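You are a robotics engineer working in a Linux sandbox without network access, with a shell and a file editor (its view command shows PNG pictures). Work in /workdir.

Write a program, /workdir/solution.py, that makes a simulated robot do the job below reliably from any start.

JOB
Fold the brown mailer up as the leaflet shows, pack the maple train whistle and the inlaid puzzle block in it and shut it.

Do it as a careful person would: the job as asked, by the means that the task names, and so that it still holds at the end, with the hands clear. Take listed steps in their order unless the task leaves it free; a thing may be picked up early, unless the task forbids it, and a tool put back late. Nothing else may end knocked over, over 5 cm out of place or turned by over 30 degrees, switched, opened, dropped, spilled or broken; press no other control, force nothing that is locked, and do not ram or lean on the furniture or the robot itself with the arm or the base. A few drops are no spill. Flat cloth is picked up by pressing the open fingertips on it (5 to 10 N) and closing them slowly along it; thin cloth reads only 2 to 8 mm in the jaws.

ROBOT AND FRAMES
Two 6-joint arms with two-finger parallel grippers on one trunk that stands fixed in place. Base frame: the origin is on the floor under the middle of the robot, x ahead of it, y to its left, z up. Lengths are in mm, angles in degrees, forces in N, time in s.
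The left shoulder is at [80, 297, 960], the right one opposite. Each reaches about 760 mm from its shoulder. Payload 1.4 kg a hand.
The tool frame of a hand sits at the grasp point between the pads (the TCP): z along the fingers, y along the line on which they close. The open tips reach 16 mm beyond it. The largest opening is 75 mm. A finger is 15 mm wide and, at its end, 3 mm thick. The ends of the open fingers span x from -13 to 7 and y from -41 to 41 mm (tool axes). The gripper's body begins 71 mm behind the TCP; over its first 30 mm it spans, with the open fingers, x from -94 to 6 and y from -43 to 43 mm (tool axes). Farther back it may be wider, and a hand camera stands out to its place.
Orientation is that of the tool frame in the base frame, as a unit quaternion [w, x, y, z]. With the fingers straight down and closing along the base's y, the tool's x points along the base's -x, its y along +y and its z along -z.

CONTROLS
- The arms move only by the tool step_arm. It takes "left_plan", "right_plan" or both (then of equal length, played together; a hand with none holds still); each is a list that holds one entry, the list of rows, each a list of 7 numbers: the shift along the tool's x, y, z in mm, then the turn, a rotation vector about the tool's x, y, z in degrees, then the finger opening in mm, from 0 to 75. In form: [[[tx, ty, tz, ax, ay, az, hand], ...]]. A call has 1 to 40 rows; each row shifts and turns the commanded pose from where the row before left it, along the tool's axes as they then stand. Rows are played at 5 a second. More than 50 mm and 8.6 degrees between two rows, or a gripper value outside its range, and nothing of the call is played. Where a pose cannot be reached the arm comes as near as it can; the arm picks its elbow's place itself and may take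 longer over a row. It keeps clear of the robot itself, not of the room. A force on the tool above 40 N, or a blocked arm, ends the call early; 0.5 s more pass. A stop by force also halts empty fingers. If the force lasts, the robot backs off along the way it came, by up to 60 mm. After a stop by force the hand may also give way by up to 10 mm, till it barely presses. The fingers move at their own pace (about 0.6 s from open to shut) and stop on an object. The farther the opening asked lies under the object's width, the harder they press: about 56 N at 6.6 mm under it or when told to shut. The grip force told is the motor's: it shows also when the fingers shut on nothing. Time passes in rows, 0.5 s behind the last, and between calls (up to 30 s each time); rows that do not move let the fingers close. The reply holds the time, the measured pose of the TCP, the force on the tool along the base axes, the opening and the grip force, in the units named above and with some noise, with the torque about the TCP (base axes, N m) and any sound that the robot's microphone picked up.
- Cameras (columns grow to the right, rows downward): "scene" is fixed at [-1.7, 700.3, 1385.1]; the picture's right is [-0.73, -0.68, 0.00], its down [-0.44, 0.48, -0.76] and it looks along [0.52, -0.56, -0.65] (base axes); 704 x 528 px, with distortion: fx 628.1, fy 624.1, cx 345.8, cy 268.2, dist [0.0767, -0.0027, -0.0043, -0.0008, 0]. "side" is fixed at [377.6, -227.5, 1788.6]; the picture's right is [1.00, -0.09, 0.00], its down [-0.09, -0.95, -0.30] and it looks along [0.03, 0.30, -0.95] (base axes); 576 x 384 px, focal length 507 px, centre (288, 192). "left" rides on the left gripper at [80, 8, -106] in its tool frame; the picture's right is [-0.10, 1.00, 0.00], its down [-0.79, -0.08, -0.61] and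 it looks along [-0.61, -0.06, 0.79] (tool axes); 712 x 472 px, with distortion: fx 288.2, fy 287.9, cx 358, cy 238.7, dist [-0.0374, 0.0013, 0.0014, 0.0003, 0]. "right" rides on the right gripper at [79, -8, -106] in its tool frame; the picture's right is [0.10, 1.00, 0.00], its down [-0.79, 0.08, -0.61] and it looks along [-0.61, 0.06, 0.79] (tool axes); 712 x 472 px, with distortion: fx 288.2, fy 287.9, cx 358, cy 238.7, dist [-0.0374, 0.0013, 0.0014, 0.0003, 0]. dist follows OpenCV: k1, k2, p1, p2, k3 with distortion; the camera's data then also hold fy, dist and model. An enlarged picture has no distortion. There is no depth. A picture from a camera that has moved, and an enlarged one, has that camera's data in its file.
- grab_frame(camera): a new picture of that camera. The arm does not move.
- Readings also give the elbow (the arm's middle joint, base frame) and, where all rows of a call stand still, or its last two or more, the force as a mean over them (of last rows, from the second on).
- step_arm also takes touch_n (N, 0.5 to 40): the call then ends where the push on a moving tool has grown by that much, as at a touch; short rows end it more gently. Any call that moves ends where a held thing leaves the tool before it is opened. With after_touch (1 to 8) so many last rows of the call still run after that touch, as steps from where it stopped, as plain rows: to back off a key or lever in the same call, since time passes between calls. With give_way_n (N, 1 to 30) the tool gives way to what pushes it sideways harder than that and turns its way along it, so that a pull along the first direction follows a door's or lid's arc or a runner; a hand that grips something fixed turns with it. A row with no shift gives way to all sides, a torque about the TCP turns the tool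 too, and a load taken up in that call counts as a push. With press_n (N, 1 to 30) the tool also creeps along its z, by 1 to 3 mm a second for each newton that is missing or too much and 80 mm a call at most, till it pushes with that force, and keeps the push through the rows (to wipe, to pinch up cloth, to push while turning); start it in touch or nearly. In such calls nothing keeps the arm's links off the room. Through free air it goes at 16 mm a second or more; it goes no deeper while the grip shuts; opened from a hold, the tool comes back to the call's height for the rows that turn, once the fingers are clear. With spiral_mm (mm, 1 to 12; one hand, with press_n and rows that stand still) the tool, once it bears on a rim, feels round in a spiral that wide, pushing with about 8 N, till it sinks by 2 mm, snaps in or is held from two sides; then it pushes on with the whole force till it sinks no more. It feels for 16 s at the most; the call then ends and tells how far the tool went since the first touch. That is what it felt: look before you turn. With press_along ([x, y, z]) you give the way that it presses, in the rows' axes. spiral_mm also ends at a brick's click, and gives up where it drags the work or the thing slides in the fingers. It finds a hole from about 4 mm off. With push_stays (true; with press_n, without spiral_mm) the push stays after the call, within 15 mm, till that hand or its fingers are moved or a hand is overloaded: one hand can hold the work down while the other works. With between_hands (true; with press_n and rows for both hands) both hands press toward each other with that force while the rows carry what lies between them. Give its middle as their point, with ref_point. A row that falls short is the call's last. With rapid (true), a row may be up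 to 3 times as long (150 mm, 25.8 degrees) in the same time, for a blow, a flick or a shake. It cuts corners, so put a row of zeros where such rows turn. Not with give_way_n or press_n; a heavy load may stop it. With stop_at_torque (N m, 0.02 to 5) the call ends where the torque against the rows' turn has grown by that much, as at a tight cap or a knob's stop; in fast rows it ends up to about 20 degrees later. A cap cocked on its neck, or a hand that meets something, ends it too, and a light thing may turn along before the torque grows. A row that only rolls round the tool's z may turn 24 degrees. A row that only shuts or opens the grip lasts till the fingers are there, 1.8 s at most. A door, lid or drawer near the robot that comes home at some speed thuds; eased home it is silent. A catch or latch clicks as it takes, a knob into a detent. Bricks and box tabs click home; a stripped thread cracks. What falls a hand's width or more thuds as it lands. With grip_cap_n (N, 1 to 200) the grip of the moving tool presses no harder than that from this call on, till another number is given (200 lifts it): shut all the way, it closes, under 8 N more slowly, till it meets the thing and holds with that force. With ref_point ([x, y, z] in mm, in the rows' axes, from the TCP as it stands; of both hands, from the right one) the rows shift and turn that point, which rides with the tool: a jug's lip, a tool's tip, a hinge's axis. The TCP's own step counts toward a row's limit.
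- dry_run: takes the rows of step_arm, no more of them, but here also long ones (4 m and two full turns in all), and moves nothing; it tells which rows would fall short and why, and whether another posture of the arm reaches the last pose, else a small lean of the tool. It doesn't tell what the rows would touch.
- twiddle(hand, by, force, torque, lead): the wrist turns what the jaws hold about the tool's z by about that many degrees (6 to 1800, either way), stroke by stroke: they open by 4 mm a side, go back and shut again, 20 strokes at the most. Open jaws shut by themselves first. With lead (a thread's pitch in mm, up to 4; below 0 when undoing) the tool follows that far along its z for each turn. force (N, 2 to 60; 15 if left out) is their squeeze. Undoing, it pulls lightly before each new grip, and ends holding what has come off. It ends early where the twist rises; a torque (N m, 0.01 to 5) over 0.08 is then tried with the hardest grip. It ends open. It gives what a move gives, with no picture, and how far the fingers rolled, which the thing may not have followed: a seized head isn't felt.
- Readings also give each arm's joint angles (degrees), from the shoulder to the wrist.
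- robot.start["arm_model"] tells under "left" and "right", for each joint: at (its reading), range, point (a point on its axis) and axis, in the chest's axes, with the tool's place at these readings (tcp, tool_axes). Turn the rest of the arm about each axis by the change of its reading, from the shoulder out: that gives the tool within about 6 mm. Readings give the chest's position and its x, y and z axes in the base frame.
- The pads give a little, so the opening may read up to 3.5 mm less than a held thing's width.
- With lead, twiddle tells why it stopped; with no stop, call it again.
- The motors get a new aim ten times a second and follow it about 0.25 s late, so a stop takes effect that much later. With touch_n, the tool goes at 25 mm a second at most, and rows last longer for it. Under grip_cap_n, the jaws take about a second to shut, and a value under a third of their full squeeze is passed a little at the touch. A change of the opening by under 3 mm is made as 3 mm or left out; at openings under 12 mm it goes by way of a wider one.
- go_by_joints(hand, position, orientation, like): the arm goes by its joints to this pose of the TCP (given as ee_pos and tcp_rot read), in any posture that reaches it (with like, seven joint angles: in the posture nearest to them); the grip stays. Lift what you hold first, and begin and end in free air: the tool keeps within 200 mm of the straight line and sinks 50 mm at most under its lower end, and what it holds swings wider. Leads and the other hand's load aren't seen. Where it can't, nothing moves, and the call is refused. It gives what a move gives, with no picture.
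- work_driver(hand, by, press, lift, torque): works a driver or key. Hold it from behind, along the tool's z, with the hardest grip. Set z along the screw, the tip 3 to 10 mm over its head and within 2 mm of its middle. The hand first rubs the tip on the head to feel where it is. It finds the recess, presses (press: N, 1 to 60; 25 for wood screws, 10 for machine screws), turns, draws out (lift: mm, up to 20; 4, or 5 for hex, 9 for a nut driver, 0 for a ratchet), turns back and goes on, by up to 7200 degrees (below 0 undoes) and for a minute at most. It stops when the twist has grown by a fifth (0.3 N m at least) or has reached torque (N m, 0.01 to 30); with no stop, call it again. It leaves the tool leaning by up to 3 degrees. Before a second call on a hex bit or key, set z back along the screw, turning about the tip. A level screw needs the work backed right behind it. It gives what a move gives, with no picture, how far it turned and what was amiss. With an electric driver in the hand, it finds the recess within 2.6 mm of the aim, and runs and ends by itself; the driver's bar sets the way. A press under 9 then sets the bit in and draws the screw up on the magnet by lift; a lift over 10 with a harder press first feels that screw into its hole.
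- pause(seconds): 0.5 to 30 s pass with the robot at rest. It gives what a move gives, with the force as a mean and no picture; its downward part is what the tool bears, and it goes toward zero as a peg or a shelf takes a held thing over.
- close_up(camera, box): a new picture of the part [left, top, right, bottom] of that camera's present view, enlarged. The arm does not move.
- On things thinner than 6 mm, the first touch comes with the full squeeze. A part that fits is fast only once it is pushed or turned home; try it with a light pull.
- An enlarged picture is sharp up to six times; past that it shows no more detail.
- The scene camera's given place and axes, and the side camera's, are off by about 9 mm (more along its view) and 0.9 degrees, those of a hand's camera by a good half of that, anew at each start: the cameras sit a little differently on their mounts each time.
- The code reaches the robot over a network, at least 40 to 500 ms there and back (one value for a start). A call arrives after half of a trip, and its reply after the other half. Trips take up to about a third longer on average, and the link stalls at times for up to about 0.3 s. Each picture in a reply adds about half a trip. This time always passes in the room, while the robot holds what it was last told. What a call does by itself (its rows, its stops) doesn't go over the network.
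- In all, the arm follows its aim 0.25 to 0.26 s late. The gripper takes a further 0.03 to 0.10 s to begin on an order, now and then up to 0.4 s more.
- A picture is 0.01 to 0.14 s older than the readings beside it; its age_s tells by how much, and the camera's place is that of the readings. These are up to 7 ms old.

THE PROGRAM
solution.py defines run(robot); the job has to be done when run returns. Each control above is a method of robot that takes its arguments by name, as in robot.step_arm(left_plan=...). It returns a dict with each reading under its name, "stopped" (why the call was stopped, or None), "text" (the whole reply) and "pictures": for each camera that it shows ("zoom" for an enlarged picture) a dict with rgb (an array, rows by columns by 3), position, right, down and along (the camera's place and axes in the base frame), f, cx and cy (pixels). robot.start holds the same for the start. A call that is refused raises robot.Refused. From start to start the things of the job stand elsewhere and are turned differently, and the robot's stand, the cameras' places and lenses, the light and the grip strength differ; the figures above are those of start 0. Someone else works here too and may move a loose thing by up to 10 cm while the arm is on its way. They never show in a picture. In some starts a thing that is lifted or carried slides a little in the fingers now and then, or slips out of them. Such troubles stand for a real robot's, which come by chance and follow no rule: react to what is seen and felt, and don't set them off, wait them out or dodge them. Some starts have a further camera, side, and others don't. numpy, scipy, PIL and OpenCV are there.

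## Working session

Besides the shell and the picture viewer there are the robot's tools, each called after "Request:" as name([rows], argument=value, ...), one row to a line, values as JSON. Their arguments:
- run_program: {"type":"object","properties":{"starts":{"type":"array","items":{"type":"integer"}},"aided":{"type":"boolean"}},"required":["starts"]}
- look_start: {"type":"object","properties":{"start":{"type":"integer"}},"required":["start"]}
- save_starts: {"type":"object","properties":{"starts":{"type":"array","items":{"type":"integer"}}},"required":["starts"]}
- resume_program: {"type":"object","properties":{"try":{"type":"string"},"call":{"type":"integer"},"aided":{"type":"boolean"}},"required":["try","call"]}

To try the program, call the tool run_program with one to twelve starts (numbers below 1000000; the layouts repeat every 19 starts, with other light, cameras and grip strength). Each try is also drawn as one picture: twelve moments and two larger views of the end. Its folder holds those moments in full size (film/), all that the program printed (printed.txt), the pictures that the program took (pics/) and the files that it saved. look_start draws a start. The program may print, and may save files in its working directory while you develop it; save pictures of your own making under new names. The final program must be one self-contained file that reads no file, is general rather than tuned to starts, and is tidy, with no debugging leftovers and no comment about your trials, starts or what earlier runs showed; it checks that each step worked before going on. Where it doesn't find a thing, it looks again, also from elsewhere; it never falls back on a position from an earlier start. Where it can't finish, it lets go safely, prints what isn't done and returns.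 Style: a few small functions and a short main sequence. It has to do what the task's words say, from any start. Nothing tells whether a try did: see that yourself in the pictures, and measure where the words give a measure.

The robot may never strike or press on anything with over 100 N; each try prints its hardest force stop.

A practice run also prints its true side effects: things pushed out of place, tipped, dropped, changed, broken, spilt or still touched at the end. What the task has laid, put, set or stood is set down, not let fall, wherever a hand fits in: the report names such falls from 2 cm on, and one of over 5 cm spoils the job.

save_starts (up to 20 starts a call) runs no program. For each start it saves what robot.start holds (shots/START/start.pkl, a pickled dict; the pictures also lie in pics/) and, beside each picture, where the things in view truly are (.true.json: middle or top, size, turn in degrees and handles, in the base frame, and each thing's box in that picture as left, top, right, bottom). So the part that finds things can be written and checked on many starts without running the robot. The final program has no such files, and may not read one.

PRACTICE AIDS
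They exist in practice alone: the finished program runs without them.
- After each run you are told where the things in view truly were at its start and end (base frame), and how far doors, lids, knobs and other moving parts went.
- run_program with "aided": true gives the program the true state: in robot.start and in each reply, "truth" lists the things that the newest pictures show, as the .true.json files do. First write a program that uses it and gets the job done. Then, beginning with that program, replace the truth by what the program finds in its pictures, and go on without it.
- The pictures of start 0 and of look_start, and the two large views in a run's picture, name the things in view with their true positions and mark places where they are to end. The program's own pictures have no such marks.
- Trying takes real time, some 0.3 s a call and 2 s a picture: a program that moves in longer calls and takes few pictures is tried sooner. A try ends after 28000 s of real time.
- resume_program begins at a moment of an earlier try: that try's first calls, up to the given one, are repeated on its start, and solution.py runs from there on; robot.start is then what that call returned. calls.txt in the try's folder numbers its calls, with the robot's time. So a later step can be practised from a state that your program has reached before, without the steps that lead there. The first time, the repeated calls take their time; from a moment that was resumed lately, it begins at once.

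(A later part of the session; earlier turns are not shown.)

```bash
cd /workdir; ls; ls dev src runs; wc -l src/*.py
```

```text
dev
my
pics
runs
shots
solution.py
src
start0
dev:
__pycache__
build.py
core.py
geo.py
grid.py
last.sh
layouts.py
lib.py
model.py
mont.py
t1.py
t2.py
t3.py
t4.py
t5.py
t6.py
t7.py
top.py
vis0.py

runs:
002_start0
003_start0
004_start1
005_start0
006_start0
007_start11
008_start11
009_start11
010_start11
011_start11
012_start11
013_start16
014_start15
015_start15
016_start15
017_start1
017_start14
017_start15
017_start9
018_start15
019_start1
019_start14
019_start9

src:
a_geometry.py
b_arm.py
c_mailer.py
d_vision.py
e_rig.py
   72 src/a_geometry.py
   77 src/b_arm.py
  100 src/c_mailer.py
  189 src/d_vision.py
  138 src/e_rig.py
  576 total
```

```bash
cd /workdir; cat src/a_geometry.py src/b_arm.py src/c_mailer.py
```

```text
"""Fold a roll-end mailer (FEFCO 0427), pack a whistle and a puzzle block in it and shut it.

Lengths are in mm, angles in degrees, forces in N; a pose is a 4 x 4 matrix. The mailer's own frame
lies on the table under the middle of its floor, x toward the lid and y to the left.
"""
from dataclasses import dataclass, replace

import cv2
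import numpy as np
from scipy.ndimage import gaussian_filter1d, map_coordinates
from scipy.spatial.transform import Rotation

X, Y, Z = np.eye(3)
TABLE = 740.0


class Unfinished(Exception):
    """A step that could not be made to work."""


# ---------------------------------------------------------------- geometry

def vec(*values):
    return np.array(values, float)


def unit(v):
    return v / np.linalg.norm(v, axis=-1, keepdims=True)


def turn(axis, angle):
    return Rotation.from_rotvec(np.asarray(axis, float) * angle, degrees=True).as_matrix()


def pose(position=(0, 0, 0), rotation=np.eye(3)):
    matrix = np.eye(4)
    matrix[:3, :3], matrix[:3, 3] = rotation, position
    return matrix


def inverse(matrix):
    return pose(-matrix[:3, :3].T @ matrix[:3, 3], matrix[:3, :3].T)


def apply(matrix, points):
    return np.asarray(points, float) @ matrix[:3, :3].T + matrix[:3, 3]


def from_twist(twist):
    return pose(twist[:3], turn(twist[3:], 1))


def to_twist(matrix):
    return np.r_[matrix[:3, 3], Rotation.from_matrix(matrix[:3, :3]).as_rotvec(degrees=True)]


def axes_from(z, x):
    y = unit(np.cross(z, x))
    return np.column_stack([np.cross(y, unit(z)), y, unit(z)])


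def aim(heading, pitch, roll=0):
    """Tool axes with the fingers toward a heading, pitched below level; unrolled, they close sideways."""
    return turn(Z, heading) @ turn(Y, pitch - 90) @ np.diag([-1.0, 1, -1]) @ turn(Z, roll)


def cos_sin(angle):
    return np.cos(np.radians(angle)), np.sin(np.radians(angle))


def wrapped(angle, period=360):
    return (angle + period / 2) % period - period / 2
# ---------------------------------------------------------------- arm kinematics

LEFT, RIGHT = 1, -1
HAND = {LEFT: "left", RIGHT: "right"}
UPPER_ARM, FOREARM, ELBOW_BEND, WRIST_LINK = 264.0, 252.2, 13.77, 74.0
WRIST = vec(-44, 0, -166.3)                      # the wrist's centre in the tool frame
JOINT_LOW, JOINT_HIGH = vec(-147, -87, 22, -87, 3, -117), vec(172, 117, 174, 87, 177, 117)
STIFFNESS = vec(80, 80, 80, 12, 12, 12)          # N m / rad
FRICTION_LAG = vec(0.17, 0.58, 0.2, 0.15, 0.3, 0.3)
SAG = vec(0, 0.14, 0, 0.3, 0.7, 0.5) / 100       # hidden bend for each mm of the gripper's lever
FINGERTIP = vec(5, 0, 15.5)


def shoulder(side):
    return vec(60, 300 * side, 960)


def linkage(side, joints):
    """A point on each joint's axis, these axes, and the tool's pose."""
    forward = vec(*cos_sin(-side * joints[0]), 0)
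    across = np.cross(Z, forward)

    def along(lean):
        return np.dot(cos_sin(lean), (Z, forward))

    upper, fore, hand = np.cumsum(joints[1:4])
    root = shoulder(side) + 20 * forward
    elbow = root + UPPER_ARM * along(upper)
    bend = elbow + FOREARM * along(fore - ELBOW_BEND)
    wrist = bend + WRIST_LINK * along(hand)
    fingers = np.dot(cos_sin(side * (joints[4] - 90)), (along(hand), across))
    tool = axes_from(fingers, along(hand + 90)) @ turn(Z, -side * joints[5])
    points = np.array([shoulder(side), root, elbow, bend, wrist, wrist])
    axes = np.array([-side * Z, across, across, across, side * along(hand - 90), -side * fingers])
    return points, axes, pose(wrist - tool @ WRIST, tool)


def solve_joints(side, tool):
    """Joint angles for a tool pose; out of reach, the elbow's angle comes out below its limit."""
    wrist = apply(tool, WRIST) - shoulder(side)
    heading = np.degrees(np.arctan2(wrist[1], wrist[0]))
    forward, fingers = vec(*cos_sin(heading), 0), tool[:3, 2]
    hand = (np.degrees(np.arctan2(fingers @ forward, fingers[2])) + 45) % 360 - 45
    rise, run = cos_sin(hand)
    out, up = wrist @ forward - 20 - WRIST_LINK * run, wrist[2] - WRIST_LINK * rise
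    stretch = (out ** 2 + up ** 2 - UPPER_ARM ** 2 - FOREARM ** 2) / (2 * UPPER_ARM * FOREARM)
    elbow = np.arccos(np.clip(stretch, -1, 1))
    upper = np.degrees(np.arctan2(out, up) - np.arctan2(FOREARM * np.sin(elbow), UPPER_ARM + FOREARM * np.cos(elbow)))
    elbow = np.degrees(elbow) + ELBOW_BEND
    yaw = np.degrees(np.arcsin(np.clip(fingers @ np.cross(Z, forward), -1, 1)))
    unrolled = forward * rise - Z * run
    roll = np.degrees(np.arctan2(np.cross(unrolled, tool[:3, 0]) @ fingers, unrolled @ tool[:3, 0]))
    return vec(-side * heading, upper, elbow, hand - upper - elbow, 90 + side * yaw, -side * roll)


def joint_torques(side, joints, force, point):
    """Torques (N mm) with which the joints exert a force at a point given in the tool frame."""
    points, axes, tool = linkage(side, joints)
    return np.cross(axes, apply(tool, point) - points) @ force


def sag(side, joints):
    return SAG * joint_torques(side, joints, -Z, (-40, 0, -100))


def true_pose(side, joints, errors):
    """Where the tool is at these readings; errors are six joint offsets and a shift."""
    return pose(errors[6:9]) @ linkage(side, joints + errors[:6] + sag(side, joints))[2]


def readings_for(side, tool, errors):
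    joints = solve_joints(side, pose(-errors[6:9]) @ tool) - errors[:6]
    return joints - sag(side, joints)


def joint_margin(joints):
    return min((joints - JOINT_LOW).min(), (JOINT_HIGH - joints).min())
# ---------------------------------------------------------------- the mailer's shape

BOARD = 3.0


@dataclass
class Panel:
    parent: str
    hinge: np.ndarray      # a point on the crease, in the flat blank
    axis: np.ndarray
    corners: np.ndarray    # convex outline in the flat blank, counter-clockwise


def make_panels():
    def panel(parent, hinge, axis, corners):
        hull = cv2.convexHull(np.float32(corners))[:, 0]
        return Panel(parent, vec(*hinge, BOARD / 2), axis, hull.astype(float))

    def mirrored(corners, sx, sy):
        return [(sx * x, sy * y) for x, y in corners]

    def wide(corners):
        return corners + mirrored(corners, 1, -1)

    def long(corners, side):
        return mirrored(corners, 1, side) + mirrored(corners, -1, side)

    ear = [(62, 95), (116, 95), (114, 125.5), (100, 150.3), (66, 150.3), (62, 147)]
    wing = [(121.5, 88), (227, 88), (209.5, 137.5), (170.5, 137.5), (154, 129.5), (141, 121), (132, 113),
            (126, 105), (122.3, 96)]
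    panels = {
        "floor": panel("", (0, 0), X, wide([(59, 98.2), (-59, 98.2)])),
        "front": panel("floor", (-59, 0), Y, wide([(-59, 95.7), (-118.3, 95.7)])),
        "back": panel("floor", (59, 0), -Y, wide([(59, 95.7), (118.5, 95.7)])),
        "lid": panel("back", (118.3, 0), -Y, wide([(118.5, 88), (233.7, 88)])),
        "tuck": panel("lid", (233.7, 0), -Y, wide([(233.7, 82.7), (264, 82.7), (276, 80), (284, 71), (286.5, 60)])),
    }
    for side, name in HAND.items():
        for part, parent, crease, corners in (
                ("outer", "floor", 98.2, long([(60.6, 98.2), (60.6, 157.5)], side)),
                ("rim", f"{name} outer", 157.3, long([(56.6, 157.5), (56.6, 164)], side)),
                ("inner", f"{name} rim", 164, long([(56.3, 164), (53.6, 222)], side)),
                ("front ear", "front", 95, mirrored(ear, -1, side)),
                ("back ear", "back", 95, mirrored(ear, 1, side)),
                ("wing", "lid", 87.7, mirrored(wing, 1, side))):
            panels[f"{name} {part}"] = panel(parent, (0, side * crease), side * X, corners)
    return panels


PANELS = make_panels()
HINGES = list(PANELS)[1:]


def panel_poses(place, angles):
    """For each panel, the pose that takes it from the flat blank to where it now is."""
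    poses = {"floor": place}
    for name in HINGES:
        panel = PANELS[name]
        fold = turn(panel.axis, angles[name])
        poses[name] = poses[panel.parent] @ pose(panel.hinge - fold @ panel.hinge, fold)
    return poses


def carried_by(name):
    """The hinges between a panel and the floor."""
    return [] if name == "floor" else [name] + carried_by(PANELS[name].parent)


def edge_normals(corners):
    edges = np.roll(corners, -1, 0) - corners
    return unit(np.column_stack([edges[:, 1], -edges[:, 0]]))


def outside_by(name, points):
    """How far points of the flat blank's plane lie outside a panel (below zero: inside)."""
    corners = PANELS[name].corners
    normals = edge_normals(corners)
    return (points[..., :2] @ normals.T - (corners * normals).sum(1)).max(-1)


def outline_samples(spacing=4.0):
    """Points along all panels' borders: (panel, point, outward normal, the crease it lies on or '')."""
    samples = []
    for name, panel in PANELS.items():
        for start, end, normal in zip(panel.corners, np.roll(panel.corners, -1, 0), edge_normals(panel.corners)):
            count = max(1, int(np.linalg.norm(end - start) / spacing))
            for point in start + np.outer((np.arange(count) + 0.5) / count, end - start):
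                joined = [other for other in PANELS if outside_by(other, point + normal) < 0.3 and other != name]
                crease = max(joined + [name], key=list(PANELS).index) if joined else ""
                if name.endswith("inner") and abs(point[1]) > 221 and 19 < abs(point[0]) < 43:
                    point = point + 3 * normal
                if not (name == "front" and point[0] < -118 and abs(point[1]) < 12):
                    samples.append((name, (*point, 0), (*normal, 0), crease))
    for x in np.r_[-41:-20:spacing, 21:42:spacing]:
        for y, inward in ((89.7, 1), (94.6, -1), (-89.7, -1), (-94.6, 1)):
            samples.append(("floor", (x, y, 0), (0, inward, 0), ""))
    return [np.array(column) for column in zip(*samples)]


SAMPLE_PANEL, SAMPLE_POINT, SAMPLE_NORMAL, SAMPLE_CREASE = outline_samples()
```

```bash
cd /workdir; cat src/d_vision.py src/e_rig.py; cat dev/build.py
```

```text
# ---------------------------------------------------------------- pictures

class Picture:
    """A camera's picture, with the arm's readings if the camera rides on a hand."""

    def __init__(self, camera, data, arm=None):
        self.camera, self.data, self.side = camera, data, arm and arm.side
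        self.nominal = pose(data["position"], axes_from(vec(*data["along"]), vec(*data["right"])))
        if arm:
            self.joints, self.mount = arm.joints, inverse(arm.reading) @ self.nominal
        self.rgb = cv2.GaussianBlur(data["rgb"].astype(np.float32), (0, 0), 0.6)
        red, green, blue = self.rgb.transpose(2, 0, 1)
        self.tan = red - blue + 0.15 * green
        dark = (self.rgb.max(2) < 95) & (red - blue < 0.22 * red + 6)
        solid = cv2.morphologyEx(np.uint8(dark), cv2.MORPH_OPEN, np.ones((9, 9)))
        self.blocked = cv2.dilate(solid, np.ones((9, 9)))

    def place(self, errors):
        if self.side:
            return true_pose(self.side, self.joints, errors) @ self.mount @ from_twist(errors[9:])
        return self.nominal @ from_twist(errors)

    def pixels(self, local):
        """Pixels of points given in the camera's frame."""
        depth = np.maximum(local[..., 2], 1e-3)
        x, y = local[..., 0] / depth, local[..., 1] / depth
        k1, k2, p1, p2, k3 = self.data.get("dist", np.zeros(5))
        r2 = np.minimum(x * x + y * y, 4)
        gain = 1 + r2 * (k1 + r2 * (k2 + r2 * k3))
        x, y = x * gain + 2 * p1 * x * y + p2 * (r2 + 2 * x * x), y * gain + p1 * (r2 + 2 * y * y) + 2 * p2 * x * y
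        return np.stack([self.data["cx"] + self.data["f"] * x,
                         self.data["cy"] + self.data.get("fy", self.data["f"]) * y], -1)

    def holds(self, pixels, border=4):
        return ((pixels > border) & (pixels < vec(*self.tan.shape[::-1]) - 1 - border)).all(-1)


def sample(image, pixels, order=1):
    return map_coordinates(image, [pixels[..., 1], pixels[..., 0]], order=order, mode="nearest")


@dataclass
class Outline:
    """The border points of the mailer that a camera should see."""
    index: np.ndarray
    points: np.ndarray
    pixels: np.ndarray
    normals: np.ndarray


def visible_outline(picture, camera, poses, angles):
    eye = camera[:3, 3]
    points, outward = np.zeros((2, len(SAMPLE_PANEL), 3))
    along, seen = np.zeros_like(points), np.zeros(len(points), bool)
    folded = np.isin(SAMPLE_CREASE, [name for name in HINGES if angles[name] > 40])
    for name, panel in poses.items():
        mine = SAMPLE_PANEL == name
        local = apply(inverse(panel), eye)
        inner_face = local[2] > BOARD / 2
        points[mine] = apply(panel, SAMPLE_POINT[mine] + Z * BOARD * inner_face)
        outward[mine] = SAMPLE_NORMAL[mine] @ panel[:3, :3].T
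        along[mine] = np.cross(panel[:3, 2], outward[mine])
        facing = abs(unit(local - SAMPLE_POINT[mine])[:, 2]) > 0.12
        seen[mine] = facing & ((SAMPLE_CREASE[mine] == "") | (folded[mine] & ~inner_face))
    for name, panel in poses.items():
        local, start = apply(inverse(panel), eye), apply(inverse(panel), points)
        share = (BOARD / 2 - start[:, 2]) / (local[2] - start[:, 2] + 1e-9)
        hit = start + share[:, None] * (local - start)
        seen &= (SAMPLE_PANEL == name) | (share < 0) | (share > 1) | (outside_by(name, hit) > 0.5)
    back = inverse(camera)
    pixels = picture.pixels(apply(back, points))
    seen &= picture.holds(pixels) & (apply(back, points)[:, 2] > 30)
    index = np.flatnonzero(seen)
    index = index[sample(picture.blocked, pixels[index], 0) == 0]
    points, pixels = points[index], pixels[index]
    tangents = picture.pixels(apply(back, points + along[index])) - pixels
    normals = unit(tangents[:, ::-1] * (1, -1))
    normals *= np.sign(((picture.pixels(apply(back, points + outward[index])) - pixels) * normals).sum(1))[:, None]
    return Outline(index, points, pixels, normals)


def edge_offsets(picture, outline, reach):
    """For each outline point, how far along its normal the board's face ends, and whether it clearly does."""
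    steps = np.arange(-reach - 3, reach + 3.1, 0.5)
    line = outline.pixels[:, None] + steps[:, None] * outline.normals[:, None]
    profile = sample(picture.tan, line)
    drop = -2 * gaussian_filter1d(profile, 1.5 if reach < 10 else 3, axis=1, order=1)
    drop = np.maximum(drop, -0.5 * drop * (reach < 10))
    drop *= (sample(picture.blocked, line, 0) == 0) & picture.holds(line, 1) & (abs(steps) <= reach)
    best = np.clip((drop * np.exp(-0.5 * (steps / reach) ** 2)).argmax(1), 1, len(steps) - 2)
    before, peak, after = (drop[np.arange(len(best)), best + k] for k in (-1, 0, 1))
    offsets = steps[best] + 0.25 * np.clip((before - after) / (before - 2 * peak + after - 1e-9), -1, 1)
    return offsets, peak > 4


# ---------------------------------------------------------------- what is known from the pictures

ARM_DOUBT = vec(0.5, 0.8, 0.8, 3, 1.3, 2.5, 15, 8, 5, 3.5, 3.5, 5, 0.4, 0.4, 0.4)
FIXED_CAMERA_DOUBT = vec(6, 6, 12, 0.6, 0.6, 0.6)
SHAKE = vec(0.8, 0.8, 0.8, 0.15, 0.15, 0.15)     # what the arm's model leaves unexplained in one picture


class Belief:
    """A Gaussian estimate of the arms' and cameras' errors, the mailer's place and its crease angles."""

    def __init__(self):
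        doubts = {"left": ARM_DOUBT, "right": ARM_DOUBT, "scene": FIXED_CAMERA_DOUBT, "side": FIXED_CAMERA_DOUBT,
                  "shake": SHAKE, "place": vec(15, 15, 2), **{name: vec(0.05) for name in HINGES}}
        ends = np.cumsum([len(doubt) for doubt in doubts.values()])
        self.slots = {name: np.arange(end - len(doubts[name]), end) for name, end in zip(doubts, ends)}
        self.mean = np.zeros(ends[-1])
        self.covariance = np.diag(np.concatenate(list(doubts.values())) ** 2)

    def __getitem__(self, name):
        values = self.mean[self.slots[name]]
        return values if len(values) > 1 else values[0]

    def doubt(self, name):
        return np.sqrt(np.diag(self.covariance)[self.slots[name]])

    def reset(self, name, value, doubt):
        slots = self.slots[name]
        self.mean[slots] = value
        self.covariance[slots, :] = self.covariance[:, slots] = 0
        self.covariance[slots, slots] = np.square(doubt)

    def loosen(self, name, doubt):
        self.covariance[self.slots[name], self.slots[name]] += np.square(doubt)

    @property
    def place(self):
        x, y, heading = self["place"]
        return pose((x, y, TABLE), turn(Z, heading))

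    @property
    def angles(self):
        return {name: self[name] for name in HINGES}

    def camera(self, picture):
        return picture.place(self[picture.camera]) @ from_twist(self["shake"])

    def outline(self, picture):
        return visible_outline(picture, self.camera(picture), panel_poses(self.place, self.angles), self.angles)

    def slopes(self, picture, outline):
        """How far each outline point moves along its normal for a unit change of each unknown."""
        camera, errors = self.camera(picture), self[picture.camera]
        local = apply(inverse(camera), outline.points)
        by_local = np.stack([((picture.pixels(local + 0.01 * axis) - outline.pixels) * outline.normals).sum(1) / 0.01
                             for axis in (X, Y, Z)], 1)
        by_world = by_local @ camera[:3, :3].T

        def by_turning(axis, centre):
            return np.radians((np.cross(axis, outline.points - centre) * by_world).sum(1))

        slopes = np.zeros((len(local), len(self.mean)))
        by_camera = -np.hstack([by_local, np.radians(np.cross(local, by_local))])
        back = inverse(picture.place(errors))
        twists = [to_twist(back @ picture.place(errors + 0.01 * change)) / 0.01 for change in np.eye(len(errors))]
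        slopes[:, self.slots[picture.camera]] = by_camera @ np.transpose(twists)
        slopes[:, self.slots["shake"]] = by_camera
        slopes[:, self.slots["place"]] = np.column_stack([by_world[:, :2], by_turning(Z, self.place[:3, 3])])
        for name, panel in panel_poses(self.place, self.angles).items():
            if name != "floor":
                moved = np.isin(SAMPLE_PANEL[outline.index], [other for other in PANELS if name in carried_by(other)])
                slopes[:, self.slots[name][0]] = moved * by_turning(panel[:3, :3] @ PANELS[name].axis,
                                                                    apply(panel, PANELS[name].hinge))
        return slopes

    def refine(self, picture):
        """Fit the outline to a picture's edges; gives the outline and which of its points found their edge."""
        self.reset("shake", 0, SHAKE)
        prior, information = self.mean.copy(), np.linalg.inv(self.covariance)
        for reach in (40, 26, 16, 10, 6, 4, 3, 3):
            outline = self.outline(picture)
            slopes = self.slopes(picture, outline)
            offsets, clear = edge_offsets(picture, outline, reach)
            spread = np.sqrt((slopes @ self.covariance * slopes).sum(1))
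            if len(spread) and reach > 3 * np.percentile(spread, 95) + 6:
                continue
            change = np.zeros_like(prior)
            for scale in np.maximum(0.5, reach / vec(3, 3, 4, 6, 8, 8)):
                misses = offsets - slopes @ change
                weights = clear / (1 + (misses / scale) ** 2) ** 2 / (3 * scale) ** 2
                total = information + slopes.T @ (slopes * weights[:, None])
                change = np.linalg.solve(total, slopes.T @ (weights * offsets) + information @ (prior - self.mean))
            self.mean += change
        self.covariance = np.linalg.inv(total)
        return outline, clear & (abs(misses) < 1.2)
# ---------------------------------------------------------------- moving the arms

@dataclass
class Way:
    """A waypoint: the tool's true pose, the opening, and a force for the fingertips to exert there."""
    tool: np.ndarray
    opening: float
    push: tuple = (0, 0, 0)

    def shifted(self, shift):
        return replace(self, tool=pose(shift) @ self.tool, push=(0, 0, 0))

    def toward(self, other, share):
        twist = to_twist(inverse(self.tool) @ other.tool)
        tool = self.tool @ from_twist(share * twist)
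        tip = (1 - share) * apply(self.tool, FINGERTIP) + share * apply(other.tool, FINGERTIP)
        tool[:3, 3] += tip - apply(tool, FINGERTIP)
        return Way(tool, (1 - share) * self.opening + share * other.opening,
                   (1 - share) * vec(*self.push) + share * vec(*other.push))


def steps_between(start, end, pace, turn_pace):
    twist = to_twist(inverse(start) @ end)
    return int(np.ceil(max(np.linalg.norm(twist[:3]) / pace, np.linalg.norm(twist[3:]) / turn_pace, 1e-3)))


class Arm:
    """One arm: its last readings, the waypoint it is bound for and the command that takes it there."""

    def __init__(self, side, belief, reply):
        self.side, self.name, self.belief = side, HAND[side], belief
        self.read(reply)
        self.opening = min(self.width, 75.0)
        self.trim = np.zeros(6)
        self.restart()

    def read(self, reply):
        w, x, y, z = reply[f"{self.name}_tcp_rot"]
        self.reading = pose(reply[f"{self.name}_ee_pos"], Rotation.from_quat([x, y, z, w]).as_matrix())
        self.joints = solve_joints(self.side, self.reading)
        self.width = reply[f"{self.name}_gripper_width"]
        self.force = vec(*reply.get(f"{self.name}_mean force", reply[f"{self.name}_contact_force"]))

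    def restart(self):
        """Take the present readings for the command, as the robot does after a stop."""
        self.command, self.goal, self.push = self.joints, self.joints, (0, 0, 0)
        self.heading = np.zeros(6)

    def tool_at(self, joints):
        return true_pose(self.side, joints, self.belief[self.name])

    def joints_for(self, tool):
        return readings_for(self.side, tool, self.belief[self.name])

    @property
    def tool(self):
        return self.tool_at(self.joints)

    @property
    def way(self):
        return Way(self.tool_at(self.goal), self.opening, self.push)

    def command_for(self, way):
        """Joint command for the next waypoint, ahead of it by the friction's lag and the springs' give."""
        joints = np.clip(self.joints_for(way.tool), JOINT_LOW, JOINT_HIGH)
        self.heading = np.clip(self.heading + (joints - self.goal) / 0.25, -1, 1)
        self.goal, self.push, self.opening = joints, way.push, way.opening
        give = np.degrees(joint_torques(self.side, joints, vec(*way.push), FINGERTIP) / 1000 / STIFFNESS)
        return np.clip(joints + give + FRICTION_LAG * self.heading + self.trim, JOINT_LOW, JOINT_HIGH)

    def swing_to(self, way, parts=8):
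        """Waypoints that lead to a way by turning all joints evenly."""
        end = self.joints_for(way.tool)
        return [Way(self.tool_at(self.goal + share * (end - self.goal)), way.opening)
                for share in np.linspace(0, 1, parts + 1)[1:]]


class Rig:
    """The robot: both arms, the cameras and what has been learnt from them."""

    def __init__(self, robot):
        self.robot, self.belief = robot, Belief()
        self.arms = {side: Arm(side, self.belief, robot.start) for side in HAND}
        self.left, self.right = self.arms[LEFT], self.arms[RIGHT]
        self.heard = ""

    def call(self, control, **arguments):
        reply = getattr(self.robot, control)(**arguments)
        if "left_ee_pos" in reply:
            self.heard += reply["text"]
            for arm in self.arms.values():
                arm.read(reply)
        return reply

    def picture(self, camera):
        data = self.call("grab_frame", camera=camera)["pictures"][camera]
        return Picture(camera, data, {arm.name: arm for arm in self.arms.values()}.get(camera))

    def move(self, paths, pace=35, rest=1, **options):
        """Play the waypoints of one or both arms together, at so many mm a row."""
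        rows = {arm: [] for arm in paths}
        for leg in range(max(map(len, paths.values()))):
            spans = {arm: (arm.way, path[min(leg, len(path) - 1)]) for arm, path in paths.items()}
            count = max(steps_between(start.tool, end.tool, pace, min(7, pace / 2)) for start, end in spans.values())
            for step in range(1, count + 1):
                self.add_rows(rows, {arm: start.toward(end, step / count) for arm, (start, end) in spans.items()})
        for arm in rows:
            rows[arm] += [[0.0] * 6 + [float(arm.opening)]] * rest
        for first in range(0, max(map(len, rows.values())), 40):
            plans = {f"{arm.name}_plan": [rows[arm][first:first + 40]] for arm in rows}
            reply = self.call("step_arm", **plans, **options)
            if reply["stopped"] or "out of reach" in reply["text"]:
                for arm in rows:
                    arm.restart()
                return False
        return True

    @staticmethod
    def add_rows(rows, ways):
        spans = {arm: (arm.command, arm.command_for(way)) for arm, way in ways.items()}
        count = max(steps_between(linkage(arm.side, start)[2], linkage(arm.side, end)[2], 45, 8)
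                    for arm, (start, end) in spans.items())
        for arm, (start, end) in spans.items():
            tools = [linkage(arm.side, joints)[2] for joints in np.linspace(start, end, count + 1)]
            rows[arm] += [[*to_twist(inverse(before) @ after).tolist(), float(arm.opening)]
                          for before, after in zip(tools, tools[1:])]
            arm.command = end

    def settle(self, *arms, within=1.2):
        """In free air, correct the commands until the fingertips read where they are bound."""
        for _ in range(4):
            off = [arm for arm in arms
                   if np.linalg.norm(apply(arm.tool, FINGERTIP) - apply(arm.way.tool, FINGERTIP)) > within]
            if not off:
                return
            for arm in off:
                arm.trim = np.clip(arm.trim + 0.8 * (arm.goal - arm.joints), -3, 3)
            self.move({arm: [arm.way] for arm in off})
"""concatenate src/*.py into dev/core.py (and, with 'final', solution.py)"""
import glob,sys
def build():
    text='\n\n'.join(open(f).read() for f in sorted(glob.glob('/workdir/src/[a-z]_*.py')))
    open('/workdir/dev/core.py','w').write(text); return text
if __name__=='__main__':
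    t=build()
    if 'final' in sys.argv: open('/workdir/solution.py','w').write(t)
    print(t.count('\n'),'lines')
```

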